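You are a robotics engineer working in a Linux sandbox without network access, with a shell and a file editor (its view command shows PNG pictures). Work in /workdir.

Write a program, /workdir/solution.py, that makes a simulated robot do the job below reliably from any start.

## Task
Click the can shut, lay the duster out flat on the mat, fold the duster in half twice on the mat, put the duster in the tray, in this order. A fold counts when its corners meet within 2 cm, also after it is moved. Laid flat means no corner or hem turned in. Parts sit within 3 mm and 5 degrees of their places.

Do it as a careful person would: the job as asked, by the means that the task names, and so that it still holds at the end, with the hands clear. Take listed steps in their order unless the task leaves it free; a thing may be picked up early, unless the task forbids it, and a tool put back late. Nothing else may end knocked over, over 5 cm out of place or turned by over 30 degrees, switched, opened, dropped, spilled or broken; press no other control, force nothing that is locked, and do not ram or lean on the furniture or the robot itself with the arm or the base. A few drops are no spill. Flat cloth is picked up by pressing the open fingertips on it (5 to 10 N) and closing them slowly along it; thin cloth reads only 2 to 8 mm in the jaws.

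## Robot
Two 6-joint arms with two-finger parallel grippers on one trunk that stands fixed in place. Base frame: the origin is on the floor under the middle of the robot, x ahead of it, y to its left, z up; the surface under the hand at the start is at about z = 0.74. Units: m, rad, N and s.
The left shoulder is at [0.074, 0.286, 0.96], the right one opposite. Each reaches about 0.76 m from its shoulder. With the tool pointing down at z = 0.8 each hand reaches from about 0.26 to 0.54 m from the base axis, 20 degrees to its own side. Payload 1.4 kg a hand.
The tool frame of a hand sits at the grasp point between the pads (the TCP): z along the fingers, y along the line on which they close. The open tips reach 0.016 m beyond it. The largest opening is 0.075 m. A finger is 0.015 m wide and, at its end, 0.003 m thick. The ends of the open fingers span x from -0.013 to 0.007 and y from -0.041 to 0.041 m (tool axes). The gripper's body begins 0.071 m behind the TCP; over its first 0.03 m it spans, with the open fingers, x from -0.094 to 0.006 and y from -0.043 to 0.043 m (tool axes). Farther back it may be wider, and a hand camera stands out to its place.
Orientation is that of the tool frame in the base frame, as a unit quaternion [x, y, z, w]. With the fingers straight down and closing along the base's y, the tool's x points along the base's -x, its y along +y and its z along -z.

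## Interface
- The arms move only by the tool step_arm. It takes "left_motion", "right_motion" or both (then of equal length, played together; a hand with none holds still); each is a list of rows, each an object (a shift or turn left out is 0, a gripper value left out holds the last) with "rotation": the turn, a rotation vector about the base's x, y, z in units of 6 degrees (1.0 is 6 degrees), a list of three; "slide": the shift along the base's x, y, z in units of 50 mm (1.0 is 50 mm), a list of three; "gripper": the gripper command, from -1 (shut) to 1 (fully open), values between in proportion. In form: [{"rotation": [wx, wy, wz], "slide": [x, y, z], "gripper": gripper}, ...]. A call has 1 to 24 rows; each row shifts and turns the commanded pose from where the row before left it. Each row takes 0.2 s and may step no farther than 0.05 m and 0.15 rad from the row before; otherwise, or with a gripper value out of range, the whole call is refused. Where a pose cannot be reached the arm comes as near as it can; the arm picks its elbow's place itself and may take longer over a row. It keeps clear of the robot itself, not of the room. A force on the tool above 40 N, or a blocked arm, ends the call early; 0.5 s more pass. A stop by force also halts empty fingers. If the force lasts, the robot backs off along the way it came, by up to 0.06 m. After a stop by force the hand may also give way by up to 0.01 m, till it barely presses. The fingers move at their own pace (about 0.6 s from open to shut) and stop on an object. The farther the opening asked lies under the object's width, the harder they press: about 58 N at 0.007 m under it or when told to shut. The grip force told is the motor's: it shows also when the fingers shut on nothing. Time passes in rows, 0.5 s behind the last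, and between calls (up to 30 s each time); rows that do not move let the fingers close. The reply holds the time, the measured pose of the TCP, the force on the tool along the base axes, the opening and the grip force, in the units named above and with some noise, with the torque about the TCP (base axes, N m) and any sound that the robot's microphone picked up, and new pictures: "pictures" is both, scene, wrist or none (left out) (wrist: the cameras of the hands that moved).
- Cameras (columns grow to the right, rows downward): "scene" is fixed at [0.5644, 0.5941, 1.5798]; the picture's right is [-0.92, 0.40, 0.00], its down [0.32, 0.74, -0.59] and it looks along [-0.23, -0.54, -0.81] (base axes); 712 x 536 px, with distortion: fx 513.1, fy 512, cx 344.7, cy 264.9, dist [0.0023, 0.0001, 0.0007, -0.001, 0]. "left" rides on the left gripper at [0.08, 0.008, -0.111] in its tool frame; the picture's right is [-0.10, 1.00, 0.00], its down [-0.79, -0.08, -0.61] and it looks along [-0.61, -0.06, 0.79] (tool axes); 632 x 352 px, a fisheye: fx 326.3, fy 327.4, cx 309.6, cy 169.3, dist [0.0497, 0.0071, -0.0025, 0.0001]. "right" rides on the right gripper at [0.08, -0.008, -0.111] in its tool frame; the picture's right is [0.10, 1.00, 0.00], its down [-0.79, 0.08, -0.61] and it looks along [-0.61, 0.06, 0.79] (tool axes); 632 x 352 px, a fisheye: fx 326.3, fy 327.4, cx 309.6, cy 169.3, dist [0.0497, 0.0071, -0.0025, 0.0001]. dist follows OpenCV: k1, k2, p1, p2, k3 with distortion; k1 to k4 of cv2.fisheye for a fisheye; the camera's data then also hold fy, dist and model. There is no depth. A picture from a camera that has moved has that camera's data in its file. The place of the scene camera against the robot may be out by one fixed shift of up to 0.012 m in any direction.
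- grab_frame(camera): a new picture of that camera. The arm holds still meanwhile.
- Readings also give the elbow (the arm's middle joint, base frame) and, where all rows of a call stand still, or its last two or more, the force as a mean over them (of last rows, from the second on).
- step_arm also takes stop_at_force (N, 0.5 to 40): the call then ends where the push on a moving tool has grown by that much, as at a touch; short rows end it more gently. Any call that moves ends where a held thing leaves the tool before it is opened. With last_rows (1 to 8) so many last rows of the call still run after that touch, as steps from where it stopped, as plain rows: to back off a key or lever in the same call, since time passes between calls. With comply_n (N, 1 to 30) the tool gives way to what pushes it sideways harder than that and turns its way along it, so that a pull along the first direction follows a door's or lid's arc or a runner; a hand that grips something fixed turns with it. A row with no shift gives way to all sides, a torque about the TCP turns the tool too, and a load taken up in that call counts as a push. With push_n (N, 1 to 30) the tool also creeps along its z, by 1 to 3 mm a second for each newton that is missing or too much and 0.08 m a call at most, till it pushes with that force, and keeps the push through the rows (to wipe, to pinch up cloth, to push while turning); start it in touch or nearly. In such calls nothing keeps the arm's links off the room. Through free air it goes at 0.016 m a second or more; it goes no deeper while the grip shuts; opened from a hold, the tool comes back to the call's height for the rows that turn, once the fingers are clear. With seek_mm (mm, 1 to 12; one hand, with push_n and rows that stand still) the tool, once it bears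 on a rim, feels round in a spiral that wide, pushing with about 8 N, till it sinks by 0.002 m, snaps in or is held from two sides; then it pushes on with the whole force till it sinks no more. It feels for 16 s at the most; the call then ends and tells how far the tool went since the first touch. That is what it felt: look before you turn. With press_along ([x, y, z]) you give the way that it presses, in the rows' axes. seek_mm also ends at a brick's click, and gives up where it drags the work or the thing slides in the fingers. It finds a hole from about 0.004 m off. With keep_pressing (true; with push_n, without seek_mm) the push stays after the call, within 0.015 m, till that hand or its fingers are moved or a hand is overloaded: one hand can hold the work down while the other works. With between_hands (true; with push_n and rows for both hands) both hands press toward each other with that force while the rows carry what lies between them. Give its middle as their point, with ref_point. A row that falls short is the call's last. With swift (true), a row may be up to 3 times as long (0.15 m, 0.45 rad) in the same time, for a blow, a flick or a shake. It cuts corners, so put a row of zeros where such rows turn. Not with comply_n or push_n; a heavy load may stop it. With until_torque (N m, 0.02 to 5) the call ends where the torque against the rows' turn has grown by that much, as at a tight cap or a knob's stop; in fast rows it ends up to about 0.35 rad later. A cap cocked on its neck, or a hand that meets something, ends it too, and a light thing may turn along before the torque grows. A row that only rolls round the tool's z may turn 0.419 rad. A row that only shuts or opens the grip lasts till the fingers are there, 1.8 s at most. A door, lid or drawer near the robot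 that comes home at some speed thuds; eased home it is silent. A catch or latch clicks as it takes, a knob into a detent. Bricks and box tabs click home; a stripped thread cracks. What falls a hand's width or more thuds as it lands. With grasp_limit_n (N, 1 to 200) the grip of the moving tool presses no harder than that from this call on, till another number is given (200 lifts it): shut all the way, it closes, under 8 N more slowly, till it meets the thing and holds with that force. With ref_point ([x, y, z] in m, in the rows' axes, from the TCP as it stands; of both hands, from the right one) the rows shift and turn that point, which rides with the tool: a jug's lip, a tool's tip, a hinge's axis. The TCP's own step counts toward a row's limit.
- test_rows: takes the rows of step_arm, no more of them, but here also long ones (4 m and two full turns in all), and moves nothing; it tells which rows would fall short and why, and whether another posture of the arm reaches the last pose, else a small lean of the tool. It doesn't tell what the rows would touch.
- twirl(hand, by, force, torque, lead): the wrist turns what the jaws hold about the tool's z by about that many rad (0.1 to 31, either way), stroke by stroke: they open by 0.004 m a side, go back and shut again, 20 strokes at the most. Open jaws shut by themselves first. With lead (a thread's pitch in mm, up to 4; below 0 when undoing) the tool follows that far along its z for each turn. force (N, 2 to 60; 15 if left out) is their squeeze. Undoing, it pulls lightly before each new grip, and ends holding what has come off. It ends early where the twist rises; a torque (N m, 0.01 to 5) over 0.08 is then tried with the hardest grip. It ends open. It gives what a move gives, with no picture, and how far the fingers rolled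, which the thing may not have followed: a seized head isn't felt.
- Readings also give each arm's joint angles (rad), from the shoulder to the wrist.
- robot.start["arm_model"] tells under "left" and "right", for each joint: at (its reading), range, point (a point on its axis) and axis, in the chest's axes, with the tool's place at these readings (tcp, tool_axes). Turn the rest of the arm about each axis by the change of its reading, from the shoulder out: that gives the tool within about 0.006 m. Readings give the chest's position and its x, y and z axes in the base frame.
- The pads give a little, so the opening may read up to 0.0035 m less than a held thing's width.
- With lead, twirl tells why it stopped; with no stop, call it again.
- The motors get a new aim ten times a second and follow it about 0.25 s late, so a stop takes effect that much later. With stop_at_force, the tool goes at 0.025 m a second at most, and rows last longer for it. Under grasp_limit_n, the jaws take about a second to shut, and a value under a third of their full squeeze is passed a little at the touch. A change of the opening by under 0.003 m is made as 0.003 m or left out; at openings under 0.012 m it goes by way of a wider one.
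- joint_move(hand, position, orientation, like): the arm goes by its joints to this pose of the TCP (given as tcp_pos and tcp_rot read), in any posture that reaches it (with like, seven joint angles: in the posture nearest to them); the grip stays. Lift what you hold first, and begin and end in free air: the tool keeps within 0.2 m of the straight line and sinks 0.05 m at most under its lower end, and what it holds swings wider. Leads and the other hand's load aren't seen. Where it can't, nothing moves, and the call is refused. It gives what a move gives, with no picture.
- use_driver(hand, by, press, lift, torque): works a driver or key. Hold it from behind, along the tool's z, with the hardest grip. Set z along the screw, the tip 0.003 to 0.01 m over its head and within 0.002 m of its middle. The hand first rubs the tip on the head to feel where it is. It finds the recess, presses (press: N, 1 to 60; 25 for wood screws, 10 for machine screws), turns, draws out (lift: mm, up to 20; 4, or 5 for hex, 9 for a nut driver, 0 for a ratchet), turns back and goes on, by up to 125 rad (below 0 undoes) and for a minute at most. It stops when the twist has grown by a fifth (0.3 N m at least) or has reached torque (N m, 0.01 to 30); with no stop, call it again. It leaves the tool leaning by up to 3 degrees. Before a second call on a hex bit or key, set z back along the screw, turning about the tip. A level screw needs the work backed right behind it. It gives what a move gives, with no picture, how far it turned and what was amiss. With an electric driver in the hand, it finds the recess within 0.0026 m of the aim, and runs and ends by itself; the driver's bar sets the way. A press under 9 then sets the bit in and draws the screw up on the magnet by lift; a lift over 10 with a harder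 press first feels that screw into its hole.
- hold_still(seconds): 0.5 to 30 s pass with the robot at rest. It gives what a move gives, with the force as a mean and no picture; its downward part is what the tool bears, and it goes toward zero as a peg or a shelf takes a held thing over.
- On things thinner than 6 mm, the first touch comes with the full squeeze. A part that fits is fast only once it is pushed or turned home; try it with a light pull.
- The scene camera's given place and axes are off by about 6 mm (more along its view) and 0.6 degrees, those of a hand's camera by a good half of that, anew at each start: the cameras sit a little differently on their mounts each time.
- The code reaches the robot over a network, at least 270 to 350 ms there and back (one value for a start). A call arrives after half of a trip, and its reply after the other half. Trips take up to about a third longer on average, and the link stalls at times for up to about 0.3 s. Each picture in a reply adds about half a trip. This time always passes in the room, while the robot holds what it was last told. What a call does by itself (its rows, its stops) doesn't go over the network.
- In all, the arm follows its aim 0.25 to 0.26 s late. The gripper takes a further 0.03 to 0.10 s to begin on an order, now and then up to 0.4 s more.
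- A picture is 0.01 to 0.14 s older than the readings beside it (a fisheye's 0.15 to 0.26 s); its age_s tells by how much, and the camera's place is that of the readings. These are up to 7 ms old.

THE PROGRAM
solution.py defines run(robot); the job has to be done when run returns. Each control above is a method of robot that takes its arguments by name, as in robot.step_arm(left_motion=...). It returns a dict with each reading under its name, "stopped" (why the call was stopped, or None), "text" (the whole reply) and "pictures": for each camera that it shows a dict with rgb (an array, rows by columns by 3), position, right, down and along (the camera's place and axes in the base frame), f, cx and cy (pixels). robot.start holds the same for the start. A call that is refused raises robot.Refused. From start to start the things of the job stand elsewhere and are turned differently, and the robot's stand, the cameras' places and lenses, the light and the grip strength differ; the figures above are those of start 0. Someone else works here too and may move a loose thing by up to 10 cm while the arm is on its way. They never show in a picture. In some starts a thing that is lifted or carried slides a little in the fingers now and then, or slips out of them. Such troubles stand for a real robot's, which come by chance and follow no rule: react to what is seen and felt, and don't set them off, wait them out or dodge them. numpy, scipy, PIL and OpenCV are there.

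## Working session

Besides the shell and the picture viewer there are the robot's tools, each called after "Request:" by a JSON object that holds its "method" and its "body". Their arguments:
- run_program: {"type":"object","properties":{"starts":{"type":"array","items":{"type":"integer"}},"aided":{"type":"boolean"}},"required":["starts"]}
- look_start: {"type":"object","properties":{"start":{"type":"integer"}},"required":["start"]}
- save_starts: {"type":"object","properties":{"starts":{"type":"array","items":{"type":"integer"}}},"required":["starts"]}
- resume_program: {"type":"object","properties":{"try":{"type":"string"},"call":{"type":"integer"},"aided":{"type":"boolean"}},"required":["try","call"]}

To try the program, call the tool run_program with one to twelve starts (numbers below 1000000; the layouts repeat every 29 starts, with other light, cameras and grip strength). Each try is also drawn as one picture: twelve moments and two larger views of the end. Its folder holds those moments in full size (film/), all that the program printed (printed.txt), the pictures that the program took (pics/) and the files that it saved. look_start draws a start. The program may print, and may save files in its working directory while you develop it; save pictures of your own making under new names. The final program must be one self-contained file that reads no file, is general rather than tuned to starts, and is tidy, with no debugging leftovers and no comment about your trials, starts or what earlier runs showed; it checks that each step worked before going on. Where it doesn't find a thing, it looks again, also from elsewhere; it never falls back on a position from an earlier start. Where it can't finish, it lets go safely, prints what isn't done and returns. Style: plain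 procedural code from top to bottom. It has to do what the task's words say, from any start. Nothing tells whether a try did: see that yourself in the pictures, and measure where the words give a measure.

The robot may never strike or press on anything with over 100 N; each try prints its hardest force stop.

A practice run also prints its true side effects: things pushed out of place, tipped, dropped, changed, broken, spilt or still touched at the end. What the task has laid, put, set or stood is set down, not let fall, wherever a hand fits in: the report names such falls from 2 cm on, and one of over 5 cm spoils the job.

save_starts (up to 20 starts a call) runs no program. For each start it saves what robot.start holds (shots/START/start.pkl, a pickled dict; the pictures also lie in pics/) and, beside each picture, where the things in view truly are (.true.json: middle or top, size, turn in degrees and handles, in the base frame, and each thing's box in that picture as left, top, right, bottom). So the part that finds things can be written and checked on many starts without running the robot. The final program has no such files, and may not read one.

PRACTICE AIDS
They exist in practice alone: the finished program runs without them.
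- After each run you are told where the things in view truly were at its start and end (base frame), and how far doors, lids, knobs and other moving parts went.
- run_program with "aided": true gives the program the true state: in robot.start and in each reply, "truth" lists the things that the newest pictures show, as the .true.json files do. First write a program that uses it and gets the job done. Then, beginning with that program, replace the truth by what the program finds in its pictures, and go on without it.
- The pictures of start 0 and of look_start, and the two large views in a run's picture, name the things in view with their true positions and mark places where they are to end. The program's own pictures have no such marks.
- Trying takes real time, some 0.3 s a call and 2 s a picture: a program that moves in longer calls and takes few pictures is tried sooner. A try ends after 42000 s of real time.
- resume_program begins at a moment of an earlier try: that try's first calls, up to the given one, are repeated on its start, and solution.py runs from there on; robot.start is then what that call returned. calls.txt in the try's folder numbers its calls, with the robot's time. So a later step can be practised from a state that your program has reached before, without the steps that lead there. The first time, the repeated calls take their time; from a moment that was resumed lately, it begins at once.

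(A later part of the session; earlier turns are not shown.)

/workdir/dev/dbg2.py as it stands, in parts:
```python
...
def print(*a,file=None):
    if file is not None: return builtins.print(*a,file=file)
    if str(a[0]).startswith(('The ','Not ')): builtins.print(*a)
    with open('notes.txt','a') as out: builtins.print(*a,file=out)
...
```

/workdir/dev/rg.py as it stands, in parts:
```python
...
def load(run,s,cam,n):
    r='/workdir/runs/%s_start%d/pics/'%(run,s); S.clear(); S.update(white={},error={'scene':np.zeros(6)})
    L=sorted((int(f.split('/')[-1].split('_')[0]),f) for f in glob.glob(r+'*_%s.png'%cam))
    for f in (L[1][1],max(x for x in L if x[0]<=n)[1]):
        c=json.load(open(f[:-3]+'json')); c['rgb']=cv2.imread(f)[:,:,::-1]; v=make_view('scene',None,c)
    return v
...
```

```bash
cd /workdir; ls; wc -l solution.py; grep -n "PATIENCE\|ROUNDS" solution.py dev/core.py; diff solution.py dev/clean_186.py && echo same; cat dev/clean.sh
```

```text
__pycache__
dev
pics
runs
shots
solution.py
start0
tmp
1939 solution.py
solution.py:22:PATIENCE = 1850
solution.py:601:    return S["reply"]["time"] > PATIENCE
solution.py:1882:ROUNDS = 16
solution.py:1912:    for attempt in range(ROUNDS):
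dev/core.py:22:PATIENCE = 1850
dev/core.py:602:    return S["reply"]["time"] > PATIENCE
same
#!/bin/bash
cd /workdir/dev; cat core.py things.py can.py tray.py see.py cloth.py fold.py main.py | grep -v '#dbg$' > /tmp/clean.py; ./mk.sh /tmp/clean.py; python3 und.py
python3 - <<'Q'
import ast,re
src=open('/workdir/solution.py').read(); t=ast.parse(src)
for f in t.body:
    if isinstance(f,ast.FunctionDef):
        st={n.id for n in ast.walk(f) if isinstance(n,ast.Name) and isinstance(n.ctx,ast.Store)}|{a.arg for n in ast.walk(f) if isinstance(n,ast.arguments) for a in n.args}
        ld={n.id for n in ast.walk(f) if isinstance(n,ast.Name) and isinstance(n.ctx,ast.Load)}
        if st-ld-{'_'}: print('unused local',f.name,st-ld-{'_'})
        if len(re.findall(r'\b'+f.name+r'\b',src))<2: print('unused fn',f.name)
    if isinstance(f,ast.Assign):
        for n in ast.walk(f):
            if isinstance(n,ast.Name) and isinstance(n.ctx,ast.Store) and len(re.findall(r'\b'+n.id+r'\b',src))<2: print('unused const',n.id)
import collections
print(collections.Counter(re.findall(r'S\["(\w+)"\]',src)))
print(len(src.split('\n')),max(map(len,src.split('\n'))))
Q
grep -nE 'print\(|open\(|#' /workdir/solution.py | grep -v '# -----'
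```

```bash
cd /workdir/dev; ls ../runs | tail -15; python3 ov.py 186 9 175 359:0.46:0.105:60:999
```

```text
185_start356
185_start357
185_start358
186_start359
186_start360
186_start361
186_start362
186_start363
186_start364
186_start365
186_start366
186_start367
186_start368
186_start369
186_start370
22
```

View /workdir/tmp/a.png

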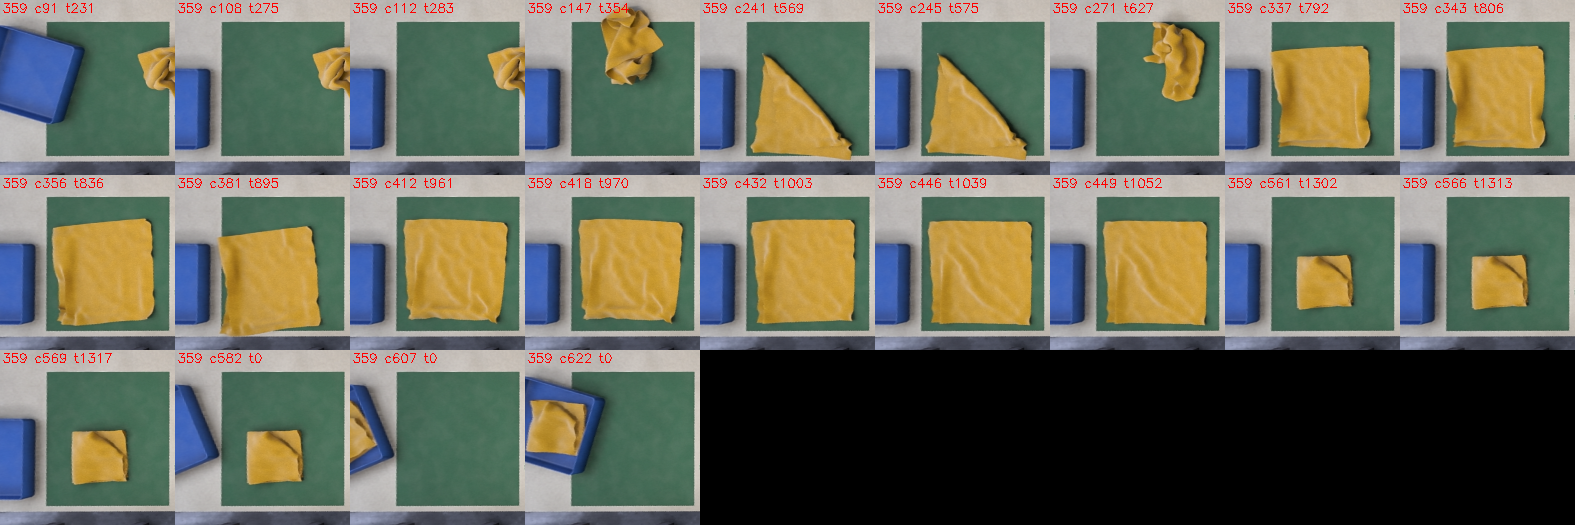

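```bash
cd /workdir; sed -n 1380,1939p solution.py
```

```text
    middle = (seen.min(0) + seen.max(0)) / 2
    for turn in np.roll([-135, 180, -90, 135], -attempt)[:3]:
        tip = seen[np.argmax(seen @ direction(turn * -SIDE[hand]))]
        if take_end(hand, {"point": tip, "inward": heading(middle - tip)}):
            return hand
    return hand if take_patch(hand, middle, 0.03) else None


def trail(hand, start, way, yaw, stops):
    """Let the duster hang from one hand, then draw it onto the mat so that its lowest point, a corner, trails behind."""
    if height(hand) < 0.2:
        move({hand: reaching(hand, above(aim(hand)[0], 0.13), aim(hand)[1])}, 0.03)
        move({hand: posed(hand, above(aim(hand)[0], 0.2), heading(aim(hand)[0] - shoulder(hand)), 10, 60)}, 0.03)
    move({hand: posed(hand, above((start + aim(hand)[0][:2]) / 2, 0.42), yaw, 30, 70)}, 0.03)
    move({hand: posed(hand, above(start, 0.43), yaw, 30, 70)}, 0.03, rest=4)
    for along, level in stops:
        move({hand: posed(hand, above(start + along * direction(way), level), yaw, 20, 70)}, 0.025)
    return holding([hand])


def regrip(hand):
    """Lay the duster down away from the robot and take the corner that trails; gives the hand, or None."""
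    start = np.array([0.3, min(S["mat"][1] - 0.05, 0.11)])
    trail(hand, start, 0, heading(start + [0.15, 0] - shoulder(hand)[:2]), [(0.0, 0.39), (0.08, 0.31), (0.25, 0.13), (0.3, 0.04)])
    tail = outermost([find_duster()], 180)
    for hand in ("right", "left"):
        if tail and take_end(hand, tail):
            return hand
        park([hand])
    return None


def take_hem(least):
    """Trail the duster from the right hand and, if it is long enough, take a hem near the trailing corner with the left."""
    start = np.array([S["mat"][0] / 2 + 0.19, min(S["mat"][1] + 0.13, 0.265)])
    if not trail("right", start, -100, 70, [(0.0, 0.39), (0.1, 0.32), (0.31, 0.13)]):
        return False
    spot, held = start - [0, 0.01], pose("right")[0][:2]
    parts = duster_borders(hover("left", spot, posed("left", above(spot, 0.1), -80)[1], 0.17), spot, 0.19)
    tail = outermost(parts, 80)
    if tail is None or length(tail["point"] - held) < least:
        return False
    side = 0 if tail["hems"][1] < 0.05 < tail["hems"][0] else 1
    border = np.vstack([border for border, _ in parts])
    spot = border[np.argmin(np.linalg.norm(border - tail["point"] - 0.06 * tail["ways"][side], axis=1))]
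    inward = direction(heading(spot - tail["point"]) + (90, -90)[side])
    cost, R = facing("left", spot, heading(held - spot))
    if cost > AWKWARD:
        return False
    travel({"left": (above(spot + 0.012 * inward, 0.04), R)}, 0.06, {"left": 0.04})
    return any(pinch("left", spot + bite * inward, tilted(R, R[:, 1] * (R[:2, 1] @ inward), tilt))
               for bite, tilt in ((0.008, 3), (0.024, 0), (0.012, 5)))


def take_neighbour():
    """Hang the duster between a corner and the far hem, lay the corner that hangs lowest on the mat and take it instead of the hem."""
    start = np.array([near_edge(), S["mat"][1]])
    sweep(start, 0, 0.26, [(0.06, 0.2)], 60)
    sweep(start, 0, 0.3, [(0.0, 0.27)], 60)
    if not sweep(start, 0, 0.3, [(0.0, 0.24), (0.1, 0.17), (0.27, 0.05)], 50):
        return False
    move({"left": reaching("left", aim("left")[0] - 0.03 * UP, aim("left")[1])}, 0.015, rest=1)
    grip(["left"], [0.02, 0.04, 0.04])
    spot, held = start + [0.07, 0], pose("right")[0][:2]
    corner = outermost(duster_borders(hover("left", spot, posed("left", above(spot, 0.1), -30)[1], 0.16), spot, 0.19), 170)
    return corner is not None and length(corner["point"] - held) > 0.17 and take_corner("left", corner, 0.008)


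def open_out(hand):
    """From any hold on the duster, work on till the hands hold two neighbouring corners."""
    for least in (0.255, 0.255, 0.25, 0.2):
        if hand == "right" and take_hem(least) and take_neighbour():
            return True
        park([OTHER[hand]])
        hand = holding([hand]) and regrip(hand)
        if not hand:
            break
    return False


def leave_corners(right, left):
    """Let go of the duster and, if it lies open, undo the pinch at these two of its four corners."""
    border, _ = find_duster()
    if area_of(border) > 0.8:
        four, _ = four_corners(border)
        spread({"right": four[right], "left": four[left]})


def lay_out(span):
    """Let the duster hang from two corners far out, then draw it flat onto the mat toward the robot."""
    start = np.array([max(S["mat"][0] - S["mat"][3] + 0.032, 0.262), S["mat"][1] + 0.005])
    far = next((ahead for ahead in np.arange(0.38, 0.28, -0.01)
                if min(margin(hand, *goal) for hand, goal in side_by_side(start + [ahead, 0], 0, span, 0.3).items()) > 0.15), 0.28)
    sweep(between_hands(), 0, span - 0.025, [(0.03, 0.15)])
    if sweep(start, 0, span - 0.01, [(far - 0.27, 0.32)]):
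        sweep(start, 0, span, [(far, 0.3), (far - 0.01, 0.25), (far - 0.15, 0.17), (0.13, 0.095)])
        sweep(start, 0, span + 0.018, [(0.06, 0.04), (0.0, 0.012)])
    leave_corners(0, 3)


def turn_over(span):
    """Let the duster hang from two corners and draw it flat away from the robot, so that its other face is up."""
    start = np.array([0.27, S["mat"][1]])
    if sweep(between_hands(), 0, span, [(0.06, 0.15), (0.08, HANG)]):
        sweep(start, 0, span, [(0.0, HANG)])
        sweep(start, 0, span, [(0.0, 0.26), (0.08, 0.18)])
        sweep(start, 0, span + 0.018, [(0.23, 0.08), (0.3, 0.035), (0.34, 0.012)], 60)
    leave_corners(1, 2)


def best_side(four, sides, stuck):
    """The side to hang the duster from, counted from the near one: it has true corners, and the duster is short across it."""
    faults = [abs(sides[k] - HEM + 0.007) + 0.5 * (sides[k - 1] + sides[k - 3])
              + sum(0.0003 * min(abs(c["angle"] - 90), 40) for c in (four[k - 1], four[k])) for k in range(4)]
    return int(np.argmin(np.add(faults, [0.2 if stuck else -0.02, 0.008, 1, 0])))


def steer(four, by, diagonal):
    """Press on the corners of a diagonal and steer the duster to the mat's middle, turning it by this angle and pulling it taut."""
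    right, left = four[diagonal]["point"], four[diagonal + 2]["point"]
    middle, goal = (right + left) / 2, np.array([max(S["mat"][0] - 0.03, 0.394), S["mat"][1]])
    radius, paths = length(left - right) / 2 - 0.045, {hand: [] for hand in HANDS}
    for t in np.linspace(0, 1, 5 + 4 * int(abs(by) / 25)):
        for hand, side in SIDE.items():
            spot = middle + t * (goal - middle) + side * radius * direction(heading(left - right) + t * by)
            paths[hand].append(reaching(hand, above(spot, 0.0), tool((t - 0.5) * by - 15 * side)))
    going = stand({hand: paths[hand][0] for hand in HANDS}, 0) and press(HANDS, 0, 10, **PRESS)
    for k in range(1, len(paths["left"]), 4):
        going = going and play({hand: [(np.r_[p[:2], aim(hand)[0][2]], R) for p, R in paths[hand][k:k + 4]] for hand in HANDS}, **PRESS)
    ends = {hand: goal + side * (radius + 0.012) * direction(heading(left - right) + by) for hand, side in SIDE.items()}
    for _ in range(2):
        lag = {hand: np.clip(ends[hand] - pose(hand)[0][:2], -0.02, 0.02) for hand in HANDS}
        going = going and move({hand: (aim(hand)[0] + np.r_[lag[hand], 0], aim(hand)[1]) for hand in HANDS}, 0.006, rest=1, **PRESS)
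    move({hand: (np.r_[pose(hand)[0][:2], aim(hand)[0][2]], aim(hand)[1]) for hand in HANDS}, 0.02)
    shift(HANDS, 0.08 * UP, 0.02)


def turned_in(border):
    """The corners that an open duster lacks, by number: where its outline ends there, and which way the tip should point."""
    (middle, _, turn), ears = cv2.minAreaRect(border.astype(np.float32)), {}
    for k, corner in enumerate(four_corners(border)[0]):
        outward = wrap(turn, 90) - 135 + 90 * k
        reach = ((border - middle) @ direction(outward)).max()
        if corner["blunt"] > 0.008 or corner["angle"] > 110 or reach < 0.184:
            ears[k] = middle + reach * direction(outward), outward
    return ears


def diagonals(four):
    return [four[k + 2]["point"] - four[k]["point"] for k in (0, 1)]


def lies_flat(border, least):
    """Whether an outline is that of the whole duster, with no corner or hem turned in."""
    four, sides = four_corners(border)
    return (area_of(border) > least and sides.min() > 0.26 and min(map(length, diagonals(four))) > 0.385
            and (area_of(border) > least + 0.025 or not turned_in(border)))


def well_placed(border, over):
    """Whether an outline lies square on the mat, give or take this much, where both hands can take its near corners."""
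    right, _, _, left = (corner["point"] for corner in four_corners(border)[0])
    return beyond_mat(border) < over and min(right[0], left[0]) > 0.232 and abs(heading(left - right) - 90) < 25


def smooth(turned):
    """If the duster lies open, pull it taut along its diagonals and stroke out corners that are turned in. Gives its outline."""
    (border, sure), diagonal, strokes = find_duster(), None, [0] * 4
    for turn in range(4):
        if area_of(border) < (0.8, 0.82, 0.87, 0.9)[turn] or (lies_flat(border, 0.945 - 0.005 * turn) and well_placed(border, 0.004)):
            break
        four, _ = four_corners(border)
        stroking = turn % 2 != turned or area_of(border) > 0.94
        ears = {k: ear for k, ear in turned_in(border).items() if stroking and strokes[k] < 2}
        for k, (end, outward) in ears.items():
            iron(HANDS[k < 2], end + (0.012, 0.026)[strokes[k]] * direction(outward), outward)
            park([HANDS[k < 2]])
            strokes[k] += 1
        if not ears:
            diagonal = int(np.argmin([*map(length, diagonals(four))])) if diagonal is None else 1 - diagonal
            steer(four, 90 - heading(sum(diagonals(four))), diagonal)
        border, sure = find_duster()
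    return border, sure


def lay_flat():
    """Work the duster open till it lies flat on the mat within both hands' reach; gives its corners, or None."""
    passes, before, near_misses, tucked_under, doubled = 0, 0.0, 0, False, S.pop("doubled", None)
    for attempt in range(12):
        if out_of_time():
            break
        (border, sure), tucked_under = smooth(tucked_under), False
        if not len(border):
            continue
        (four, sides), area = four_corners(border), area_of(border)
        if lies_flat(border, max(0.895, 0.925 - 0.01 * near_misses)) and well_placed(border, 0.012):
            return four
        near_misses += area > 0.895
        if area > min(0.56 + 0.07 * passes, 0.8) and sides.max() > 0.25:
            side = best_side(four, sides, area < before + 0.3 * (0.95 - before))
            by = wrap(90 - heading(four[side - 1]["tip"] - four[side]["tip"]))
            tucked_under = area > 0.82 and bool({1, 2} & {(k - side) % 4 for k in turned_in(border)})
            if abs(by) > 30 or min(four[0]["point"][0], four[3]["point"][0]) < 0.232:
                steer(four, np.clip(by, -100, 100), int(by < -20))
                four, sides = four_corners(find_duster()[0])
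            passes, before, doubled = passes + 1, 0.0 if side or tucked_under else area, None
            if 0.18 < sides[0] < 0.33 and take_two(four):
                (turn_over if tucked_under else lay_out)(np.clip(sides[0], 0.245, 0.265))
        else:
            in_tray = length(border.mean(0) - S["tray"][0]) < 0.08
            hand = take_top(border, doubled or -135) if doubled or in_tray else take_one(border, sure, attempt)
            passes, before, doubled = 0, 0.0, None
            if hand and open_out(hand):
                lay_out(0.258)
                doubled = 135
    return None


# ---------------------------------------------------------------- folding

MEET = 0.02
STRIP = 0.286


def hem_ends(view, ends, yaw):
    """A hem's two corners, found near where they are expected, and the place on the hem midway between them."""
    middle = np.mean(ends, axis=0)
    parts = duster_borders(view, middle, 0.19)
    found = [outermost(parts, heading(tip - middle - HEM / 2 * direction(yaw)), tip, 0.035) for tip in ends]
    ends = np.array([corner["tip"] if corner else tip for corner, tip in zip(found, ends)])
    middle = ends.mean(0)
    hem = outermost(parts, yaw + 180, middle, 0.02)
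    return ends, middle + ((hem["point"] - middle) @ direction(yaw) if hem else 0) * direction(yaw)


def take_side(hand, near, far):
    """Pinch a side hem midway between its corners; if they then lie unequally far from the fingers, smooth it and pinch anew."""
    along, ends, back = unit(far - near), (near, far), 0.003
    yaw = heading(along) - 90 * SIDE[hand]
    for inside, width in ((0.006, 0.046), (0.008, 0.046), (0.012, 0.052)):
        spot = np.mean(ends, axis=0)
        view = hover(hand, spot + 0.03 * direction(yaw), posed(hand, above(spot, 0.12), yaw)[1], 0.13)
        ends, spot = hem_ends(view, ends, yaw)
        spot = spot + inside * direction(yaw) - back * along
        R = posed(hand, above(spot, 0), yaw)[1]
        travel({hand: (above(spot, 0.04), R)}, 0.08, {hand: width})
        if pinch(hand, spot, R, width):
            shift([hand], 0.01 * UP, rest=2, pictures="wrist")
            drawn, _ = hem_ends(hand_view(hand), ends + width / 2 * np.array([along, -along]), yaw)
            surplus = 2 * (pose(hand)[0][:2] - drawn.mean(0)) @ along
            if -0.0115 < surplus < 0.0085:
                return True
            back = 0.003 + np.clip(surplus / 8, -0.004, 0.004)
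            move({hand: (above(aim(hand)[0], 0.008), R)}, 0.012)
            press([hand], 0, 5, **PRESS)
            grip([hand], width * np.array([0.2, 0.4, 0.6, 0.8, 1, 1, 1]), **PRESS)
    return False


def check_corner(hand, corner, inward, level):
    """Look closely at a folded corner; gives its tip and how far apart its layers end."""
    spot = corner + 0.03 * direction(inward)
    view = hover(hand, spot, posed(hand, above(spot, 0.08), inward)[1], 0.072 + level)
    return layer_gap(view, corner, inward, level)


def corners_meet(hand, four, level, within):
    """Whether the duster's own four corners, which lie at the near right of its outline, meet."""
    return check_corner(hand, four[0]["tip"], heading(four[2]["tip"] - four[0]["tip"]), level)[1] < within


def lay_strip(start, span, step):
    """Let the doubled duster hang from both hands and draw it flat away from the robot, the left hand ending a step higher."""
    sweep(start, 0, span, [(-0.07, 0.2)], 90)
    sweep(start, 0, span, [(-0.065, 0.165), (-0.005, 0.115), (0.07, 0.05), (0.125, step + 0.016)], 90)
    goals = {hand: (p + (step * (hand == "left") + 0.014 * length(R[:2, 2])) * UP, R)
             for hand, (p, R) in side_by_side(start + [0.13, 0], 0, span - step / 4, 0.009, 90).items()}
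    move(goals, 0.012, rest=3)
    return settle(goals, 0.003, 1, loose=0.015) and holding(HANDS)


def fold_once(four):
    """Lift the duster by the middles of its side hems and lay it doubled on the mat; then shift its left end onto the tray's rim."""
    if not (take_side("right", four[0]["tip"], four[1]["tip"]) and take_side("left", four[3]["tip"], four[2]["tip"])):
        set_down()
        steer(four, 90, 0)
        return False
    span = min(length((pose("left")[0] - pose("right")[0])[:2]), HEM - 0.016) - 0.003
    on_rim = S["tray"][0] + [-0.078, 0.04 - TRAY_INSIDE / 2 - STRIP / 2]
    sweep(between_hands(), 0, span, [(0.0, 0.06), (0.0, 0.2)], 90)
    if not lay_strip(np.array([on_rim[0], S["mat"][1]]), span, 0.0):
        return False
    sweep(between_hands(), 0, span, [(-0.02, 0.06), (-0.09, 0.2)], 90)
    if not lay_strip(on_rim, span, TRAY_HEIGHT - 0.004):
        return False
    shift(HANDS, 0.002 * UP, widths={hand: 0.016 for hand in HANDS}, rest=3)
    move({hand: reaching(hand, aim(hand)[0] + [0.036, 0, 0.002], aim(hand)[1]) for hand in HANDS}, 0.008, rest=1)
    release(HANDS)
    park()
    S["doubled"] = -135
    gap = check_corner("right", on_rim + [0.012, -STRIP / 2], 45, 0.003)[1]
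    park(["right"])
    return gap < MEET


def find_end(spot, inward, level):
    """Look at an end of the folded duster from above; gives its right and left corners, seen from outside."""
    view = hover("left", spot - [0.035, 0], posed("left", above(spot, 0.1), 0)[1], 0.13, OPEN)
    ends = []
    for side in (-1, 1):
        near = spot + side * HEM / 4 * direction(inward + 90)
        tips = [c["tip"] for c in corners_in(view, spot, 0.14, level) if abs(wrap(c["inward"] - inward + 45 * side)) < 30
                and 55 < c["angle"] < 125 and max(c["hems"]) > 0.02 and length(c["tip"] - near) < 0.06]
        ends.append(min(tips, key=lambda tip: tip @ direction(inward - 45 * side), default=near))
    return ends


def overhang(rim, turn, x):
    """How far the strip's end reaches over the tray's rim. It is seen slantwise from above the tray, so that a droop adds to it."""
    spot = rim + [-0.045, 0.16]
    view = hover("left", spot, posed("left", above(spot, 0.1), 0)[1], 0.13, 0.02)
    grid, log, seen = overhead(view, rim, 0.11, TRAY_HEIGHT, 0.001)
    depth, rows = (grid - rim) @ direction(turn + 90), grid[:, 0, 0]
    edge = np.where(tidy(colour(log, "blue") & seen), depth, 0.004).min(1)
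    hem = np.where(tidy(colour(log, "yellow") & seen), depth, -0.02).max(1)
    return np.median(hem[np.argsort(np.abs(rows - x))[:50]]) - np.interp(x, rows[[15, -15]], (edge[:40].min(), edge[-40:].min()))


def draw_back(hand, spot, by):
    """Press on the duster and slide it so far to the right."""
    if stand({hand: posed(hand, above(spot, 0.003), -90)}, 0.05) and press([hand], 0.05, 9, **PRESS):
        goal = pose(hand)[0] - [0, by, 0]
        for _ in range(4):
            shift([hand], (goal - pose(hand)[0]) * [1, 1, 0], 0.005, rest=1, **PRESS)
    move({hand: (np.r_[pose(hand)[0][:2], aim(hand)[0][2]], aim(hand)[1])}, 0.02)
    shift([hand], 0.06 * UP, 0.02)


def leaning(hand, tip, yaw, way, lean, slant=25):
    """A pose with the fingers slanting along a hem, and leaning back from the way across it by as much of lean as the arm can."""
    return easiest(hand, tip, (tilted(tool(yaw, slant), way, share * lean) for share in np.arange(1, 0, -0.08)))


def take_faces(hand, spot, way):
    """Lean over the tray, pass one finger under the hem that stands over its rim, raise it and shut on both layers."""
    p, R = leaning(hand, above(spot, TRAY_HEIGHT + 0.003), heading(way) + 90, way, 58)
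    width, back = 0.044, np.r_[-0.026 * way, 0]
    under = above(spot, 0.011) - width / 2 * R[:, 1]
    travel({hand: (under + back + 0.025 * UP, R)}, 0.1, {hand: width})
    move({hand: (under + back + 0.004 * UP, R)}, 0.01, rest=1)
    settle({hand: (under + back, R)}, 0.003)
    shift([hand], -back, 0.008, rest=1)
    goal = aim(hand)[0] + p - pose(hand)[0], aim(hand)[1]
    play({hand: line(hand, aim(hand), goal, rows=4) + [None]}, {hand: [width, 0.036, 0.026, 0.016]})
    settle({hand: (p, R)})
    if shut([hand], 2) and opening(hand) > 0.00185:
        return True
    release([hand], width)
    return False


def carry_hem(hand, start, way, stops, **options):
    """Carry a hem that is held by its faces through stops: each a way from the start, a height and the hand's lean and slant."""
    path = [aim(hand)]
    for ahead, level, lean, slant in stops:
        path += line(hand, path[-1], leaning(hand, above(start + ahead * way, level), 2 * heading(way) + 180, way, lean, slant), 0.018)
    play({hand: path + [None] * 2}, **options)


def slip_out(hand, way):
    """Open the fingers a little and draw them off the hem."""
    grip([hand], [0.014] * 3)
    p, R = aim(hand)
    move({hand: reaching(hand, p + np.r_[0.025 * way, 0.008], R)}, 0.008)
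    move({hand: reaching(hand, p + np.r_[0.025 * way, 0.06], tilted(R, way, 30))})


def lift_end(hand, start, way):
    """Lift the held end off the rim; if a layer stays lying there, lay it back."""
    rise = [(0.0, TRAY_HEIGHT + 0.005, 58, 25), (0.01, 0.055, 40, 10), (0.05, 0.07, 17, 0), (0.09, 0.07, 0, -2)]
    carry_hem(hand, start, way, rise[1:], pictures="wrist")
    _, log, seen = overhead(hand_view(hand), start + 0.008 * way, 0.012, 0.02, 0.002)
    if holding([hand]) and (colour(log, "yellow") & seen).mean() < 0.15:
        return True
    carry_hem(hand, start, way, rise[::-1])
    slip_out(hand, -way)
    return False


def fold_again():
    """Slide the strip back till its left end stands stiffly over the tray's rim, take that end by its faces and lay it on the right one."""
    hand, (middle, turn), stiff = "left", S["tray"], 0.031
    rim = middle + (TRAY_SIDE + TRAY_INSIDE) / 4 * direction(turn - 90)
    for _ in range(11):
        b, a = find_end(rim - [0, 0.255], 90, 0.004)
        over, slack = overhang(rim, turn, a[0] + 0.04), (a[1] + b[1]) / 2 - rim[1] + 0.26
        if over < 0.002:
            return False
        if over > stiff:
            draw_back(hand, a + [0.08, 0.025], 0.005 + max(0.0035, min(slack, 2 * (over - stiff))))
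            continue
        way = unit(a + [0.0055, 0] - find_end(rim + [0, 0.012], -90, 0.027)[0])
        if take_faces(hand, rim + [a[0] - STRIP * way[0] + 0.0405 - rim[0], 0.0055], direction(-90)):
            start = pose(hand)[0][:2]
            if lift_end(hand, start, way):
                break
        stiff = max(over - 0.003, 0.02)
    else:
        return False
    far = (a - start) @ way - 0.42 * over
    carry_hem(hand, start, way, [(0.13, 0.065, -17, -2), (far - 0.06, 0.053, -32, 8), (far - 0.015, 0.025, -38, 25)])
    settle({hand: (above(start + far * way, 0.014), aim(hand)[1])}, 0.002, 2)
    carried = holding([hand])
    slip_out(hand, way)
    return carried


def unfold():
    """If the duster lies folded once, draw it onto the mat, take its top layer near both corners and lay it out again."""
    for _ in range(3):
        border, _ = find_duster()
        four, sides = four_corners(border)
        if not (0.4 < area_of(border) < 0.56 and np.ptp(border[:, 0]) < 0.2 and sides[0] > 0.24):
            return
        over = border[:, 1].min() - S["mat"][1] + HEM / 2
        if over < 0.04:
            break
        draw_back("left", four[0]["point"] + [0.07, 0.045], over)
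    else:
        return
    hem = unit(four[3]["point"] - four[0]["point"])
    for hand, corner in (("right", four[0]), ("left", four[3])):
        spot = border[np.argmin(np.linalg.norm(border - corner["point"] + 0.035 * SIDE[hand] * hem, axis=1))]
        R = posed(hand, above(spot, 0), heading(hem) - 90 - 20 * SIDE[hand])[1]
        travel({hand: (above(spot + [0.02, 0], 0.05), R)}, 0.1, {hand: 0.044})
        if not any(pinch(hand, spot + [inside, 0], R, 0.044, 0.01) for inside in (0.02, 0.028, 0.036)):
            return
    lay_out(min(sides[0], STRIP) - 0.075)


def square_corners(border, face=0.0, longest=0.19):
    """An outline's corners if it is that of the duster folded twice, else None."""
    if 0.21 < area_of(border) < 0.3 and all(0.13 < side < longest for side in cv2.minAreaRect(border.astype(np.float32))[1]):
        return four_corners(border, face)[0]
    return None


def scoop(hand, spot, yaw, width):
    """One finger pins the layers down; the other slides along the mat and pushes their edge up into a ridge against it."""
    way, push = direction(yaw - 90), dict(PRESS, push_n=9.5)
    middle = spot + (width / 2 - 0.006) * way
    upright = posed(hand, above(middle, 0), yaw, most=40)[1]

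    def astride(gap):
        return tilted(upright, way, np.degrees(0.0024 / max(gap + 0.003, 0.025)) + 1.1)

    travel({hand: (above(middle - 0.006 * way, 0.046), astride(width))}, 0.06, {hand: width})
    if not (lower(hand, above(middle, 0.011), astride(width)) and press([hand], width, 7, **push)):
        return False
    middle = pose(hand)[0][:2]
    for gap in np.linspace(width, 0, 6)[1:]:
        ahead = middle + (width - max(gap, 0.006)) / 2 * way - pose(hand)[0][:2]
        goal = aim(hand)[0] + np.r_[ahead, 0], astride(gap) @ pose(hand)[1].T @ aim(hand)[1]
        if not play({hand: line(hand, aim(hand), goal, rows=2)}, {hand: [gap + width / 10, gap]}, **push):
            grip([hand], [opening(hand)] * 4, **push)
    shut([hand], 1)
    return holding([hand])


def stow(four, attempt):
    """Turn the tray toward the folded duster, take that by its closed corner, where all layers pull alike, and draw it over the rim."""
    hand, width = "left", (0.047, 0.052, 0.047)[attempt]
    clear_mat(0.08, 23)
    face, spot = heading(four[2]["tip"] - four[0]["tip"]), four[2]["point"]
    view = hover(hand, spot + 0.02 * direction(face - 90), posed(hand, above(spot, 0), face - 90, most=40)[1], 0.08)
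    corner = outermost(duster_borders(view, spot, 0.1, 0.005), face, spot, 0.04)
    if corner is None or not scoop(hand, corner["point"], face - 90, width):
        return False
    if opening(hand) < (0.0028, 0.0024, 0.0015)[attempt]:
        release([hand], 0.04)
        return False
    carry(hand, pose(hand)[0][:2], direction(face), face - 90, [(0.0, 0.03), (0.01, 0.045)])
    middle, face = S["tray"][0], S["tray"][1] + 45
    carry(hand, middle, direction(face), face - 90, [(-0.11, 0.075), (-0.06, 0.09), (0.01, 0.09)])
    if not holding([hand]):
        return False
    carry(hand, middle, direction(face), face - 90, [(0.04, 0.03), (0.058, 0.01)])
    release([hand], 0.04)
    return True


def lies_in_tray():
    """Whether the duster lies in the tray with its corners together. Layers that have slid apart unseen show in a longer side."""
    set_down()
    middle, turn = S["tray"]
    four = square_corners(duster_border(overlook("left", middle, 0.2), middle, 0.19, 0.01)[0], turn, 0.165)
    return four is not None and length((four[0]["tip"] + four[2]["tip"]) / 2 - middle) < 0.035 and corners_meet("left", four, 0.012, MEET)


# ---------------------------------------------------------------- the job

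STEPS = ("click the can shut", "lay the duster out flat", "fold the duster in half twice", "put the duster in the tray")
ROUNDS = 16


def fold_and_stow(within):
    """One go at the duster, from however it lies. The number of steps that are done is kept up to date."""
    S["done"], four = 1, lay_flat()
    if four is None:
        return
    S["done"] = 2
    clear_mat()
    if not fold_once(four):
        return
    if not fold_again():
        return
    for attempt in range(3):
        four = square_corners(find_duster()[0])
        if four is None or not corners_meet("right", four, 0.007, within):
            S["done"] = 2
            return
        S["done"], four = 3, square_corners(find_duster()[0]) or four
        if stow(four, attempt):
            S["done"] = 4 if lies_in_tray() else 2
            return


def do_job():
    """Each new go at the duster is judged less strictly on the mat, where a raised corner looks farther off; the look in the tray decides."""
    if not (survey() and close_can()):
        return
    S["done"] = 1
    for attempt in range(ROUNDS):
        slide_can()
        park()
        clear_mat()
        if "tray" in S:
            if "doubled" in S:
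                unfold()
            fold_and_stow(MEET + min(0.002 * attempt - 0.003, 0.003))
        set_down()
        if S["done"] == len(STEPS) or out_of_time():
            break
    if "tray_home" in S and not move_tray(S["tray_home"], 0.015):
        print("The tray is not back where it stood.")


def run(robot):
    begin(robot)
    try:
        do_job()
    except robot.Refused as refusal:
        print("The robot refused a move:", refusal)
        for hand in HANDS:
            restart(hand)
        if S["done"] == 0 and "lid_from" in S:
            put_lid_down("right")
        set_down()
    missing = STEPS[S["done"]:]
    print("Not done: " + ", ".join(missing) + "." if missing else "The job is done.")
```

```bash
cd /workdir/dev; cat tv.py | head -40; cat rg.py | head -60; python3 tv.py 186 left 5 359:500:640; cp ../tmp/a.png ../tmp/b.png; python3 tv.py 186 right 3 359:480:640; ls ../runs/186_start359
```

```text
import sys,glob,cv2,numpy as np
# tv.py RUN cam cols start:t0:t1 ... : the program's own pictures in a time window
cols=int(sys.argv[3]); W=1580//cols; ims=[]
for spec in sys.argv[4:]:
    s,t0,t1=spec.split(':'); r='/workdir/runs/%s_start%s'%(sys.argv[1],s)
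    T={int(l.split()[0]):float(l.split()[1]) for l in open(r+'/calls.txt')}
    for f in sorted(glob.glob(r+'/pics/*_%s.png'%sys.argv[2]),key=lambda f:int(f.split('/')[-1].split('_')[0])):
        n=int(f.split('/')[-1].split('_')[0]); t=n
        if float(t0)<=t<=float(t1):
            im=cv2.imread(f)
            if sys.argv[2]!='scene': im=im[::-1,::-1]
            im=cv2.resize(im,(W,W*im.shape[0]//im.shape[1]),interpolation=cv2.INTER_AREA); cv2.putText(im,'%s c%d t%.0f'%(s,n,t),(4,16),0,0.55,(0,0,255),2); ims.append(im)
print(len(ims))
while len(ims)%cols: ims.append(ims[0]*0)
cv2.imwrite('/workdir/tmp/a.png',np.vstack([np.hstack(ims[i:i+cols]) for i in range(0,len(ims),cols)]))
import sys,glob,json,pickle
src=''.join(open(f).read() for f in 'core.py things.py can.py tray.py see.py cloth.py fold.py'.split()); exec(src); DBG=[]
def load(run,s,cam,n):
    r='/workdir/runs/%s_start%d/pics/'%(run,s); S.clear(); S.update(white={},error={'scene':np.zeros(6)})
    L=sorted((int(f.split('/')[-1].split('_')[0]),f) for f in glob.glob(r+'*_%s.png'%cam))
    for f in (L[1][1],max(x for x in L if x[0]<=n)[1]):
        c=json.load(open(f[:-3]+'json')); c['rgb']=cv2.imread(f)[:,:,::-1]; v=make_view('scene',None,c)
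    return v
def gap(v,level,inward=45):
    c=on_plane(v,[[316,150]],level)[0]; grid,log,seen=overhead(v,c,0.12,level,0.001); m=blobs(tidy(colour(log,'yellow')&seen),500)[0]; P=grid[m]; near=P[np.argmin(P@direction(inward))]
    tip,g=layer_gap(v,near,inward,level); grid,log,top,edge,flap,tips=DBG
    im=np.clip(np.exp(log),0,255).astype(np.uint8)[:,:,::-1].copy(); im2=im.copy(); im2[edge]//=2
    if top is not None and len(top): im2[top,0]=200
    for t in tips+[tip]:
        i,j=np.unravel_index(np.linalg.norm(grid-t,axis=2).argmin(),edge.shape); cv2.circle(im2,(int(j),int(i)),3,(0,0,255),-1)
    out=np.ascontiguousarray(np.vstack([im[::-1,::-1],im2[::-1,::-1]])); cv2.putText(out,'%.0f e%d'%(g*1000,flap),(3,16),0,0.6,(255,255,255),2); return g,flap,out
if __name__=='__main__':
    ims=[]
    for s,n,level in ((357,179,0.003),(357,597,0.007),(354,516,0.007),(349,671,0.003),(354,463,0.003)):
        g,f,im=gap(load(185,s,'right',n),level); print(s,n,round(g*1000),f); ims.append(im)
    cv2.imwrite('/workdir/tmp/a.png',np.hstack(ims))
13
2
calls.txt
film
film.png
pics
printed.txt
solution.py
```

View /workdir/tmp/b.png

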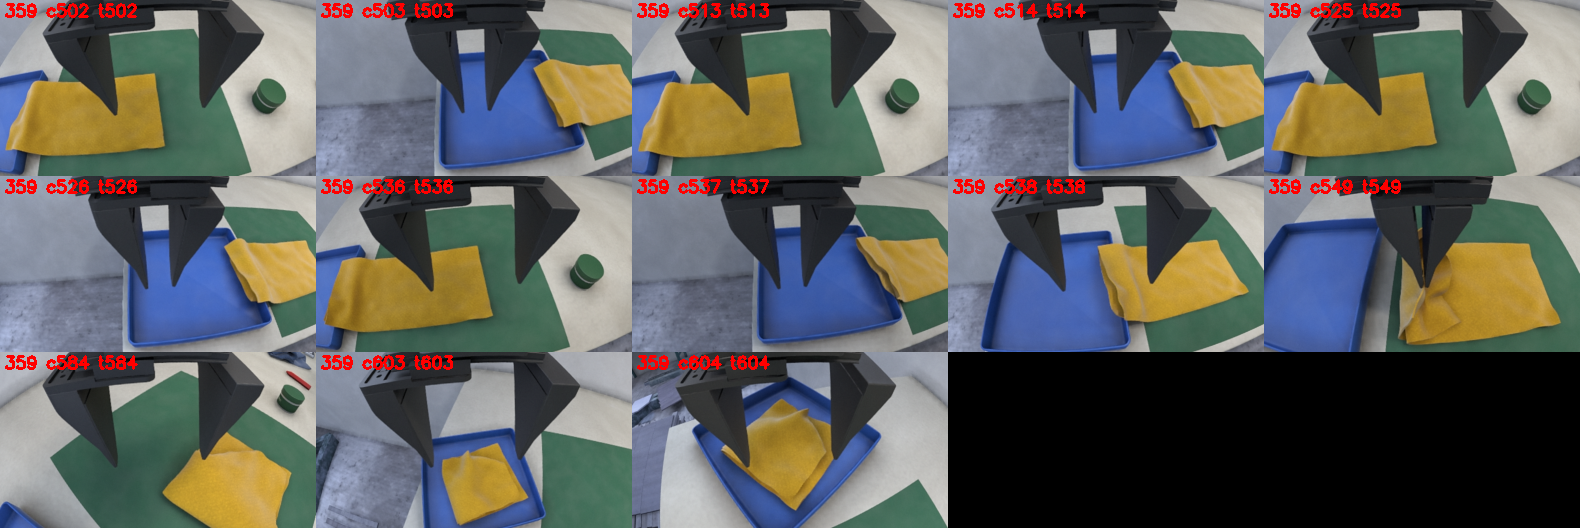

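View /workdir/tmp/a.png

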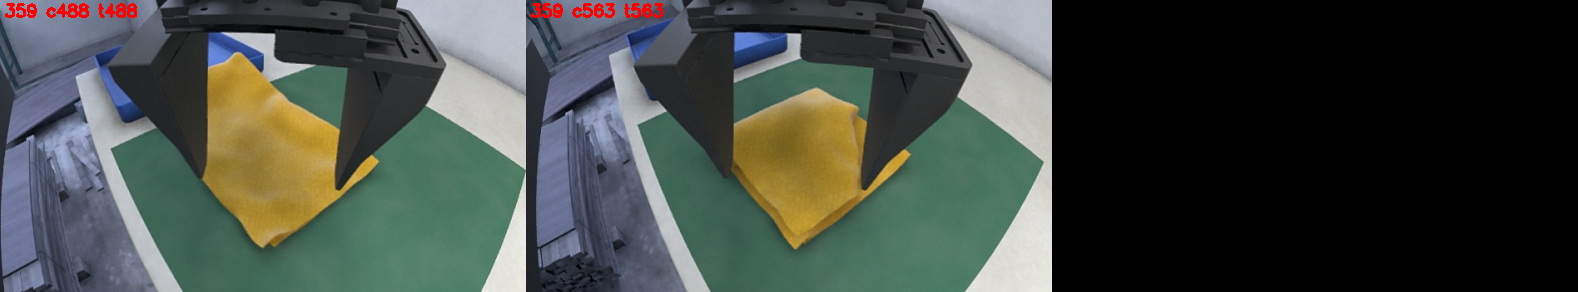

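```bash
cd /workdir/dev; sed -n 545,556p ../runs/186_start359/calls.txt | cut -c1-220; cat > lifts.py <<'E'
import glob,cv2,json,numpy as np,sys
ims=[];L=[]
for run in ('185','186'):
    for r in sorted(glob.glob('/workdir/runs/%s_start*'%run)):
        for f in sorted(glob.glob(r+'/pics/*_left.png'),key=lambda f:int(f.split('/')[-1].split('_')[0])):
            try: c=json.load(open(f[:-3]+'json'))
            except Exception: continue
            L.append((f,c))
ref=[c for f,c in L if '186_start359' in f and '/549_' in f][0]
print({k:ref[k] for k in ('position','along','right')})
for f,c in L:
    if abs(c['position'][2]-ref['position'][2])<0.015 and np.dot(c['along'],ref['along'])>0.985 and np.dot(c['right'],ref['right'])>0.97 and abs(c['position'][1]-ref['position'][1])<0.13 and int(f.split('/')[-1].split('_')[0])>100:
        im=cv2.imread(f)[::-1,::-1][:,90:560].copy(); im=cv2.resize(im,(260,195),interpolation=cv2.INTER_AREA)
        cv2.putText(im,f.split('start')[1][:3]+' c'+f.split('/')[-1].split('_')[0],(4,16),0,0.55,(0,0,255),2); ims.append(im); print(f.split('runs/')[1],end=' ')
while len(ims)%6: ims.append(ims[0]*0)
cv2.imwrite('/workdir/tmp/a.png',np.vstack([np.hstack(ims[i:i+6]) for i in range(0,len(ims),6)]))
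E
python3 lifts.py
```

```text
545 1266.1 s step_arm
546 1267.5 s step_arm
547 1268.8 s step_arm
548 1270.5 s step_arm
549 1271.9 s step_arm
550 1273.1 s step_arm
551 1274.2 s step_arm
552 1276.5 s step_arm
553 1281.3 s step_arm
554 1283.8 s step_arm
555 1285.5 s step_arm
556 1287.1 s step_arm
{'position': [0.2905, 0.2417, 0.9368], 'along': [0.6142, -0.0379, -0.7883], 'right': [-0.0166, 0.998, -0.0609]}
185_start347/pics/285_left.png 185_start348/pics/301_left.png 185_start349/pics/267_left.png 185_start350/pics/366_left.png 185_start351/pics/248_left.png 185_start352/pics/121_left.png 185_start352/pics/420_left.png 185_start353/pics/246_left.png 185_start354/pics/113_left.png 185_start354/pics/503_left.png 185_start355/pics/114_left.png 185_start355/pics/250_left.png 185_start356/pics/229_left.png 185_start357/pics/109_left.png 185_start357/pics/585_left.png 185_start357/pics/700_left.png 185_start358/pics/241_left.png 186_start359/pics/549_left.png 186_start360/pics/263_left.png 186_start361/pics/400_left.png 186_start362/pics/791_left.png 186_start363/pics/248_left.png 186_start364/pics/250_left.png 186_start365/pics/107_left.png 186_start365/pics/227_left.png 186_start366/pics/261_left.png 186_start367/pics/265_left.png 186_start369/pics/112_left.png 186_start369/pics/235_left.png 186_start370/pics/374_left.png 186_start370/pics/469_left.png 186_start370/pics/764_left.png 
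```

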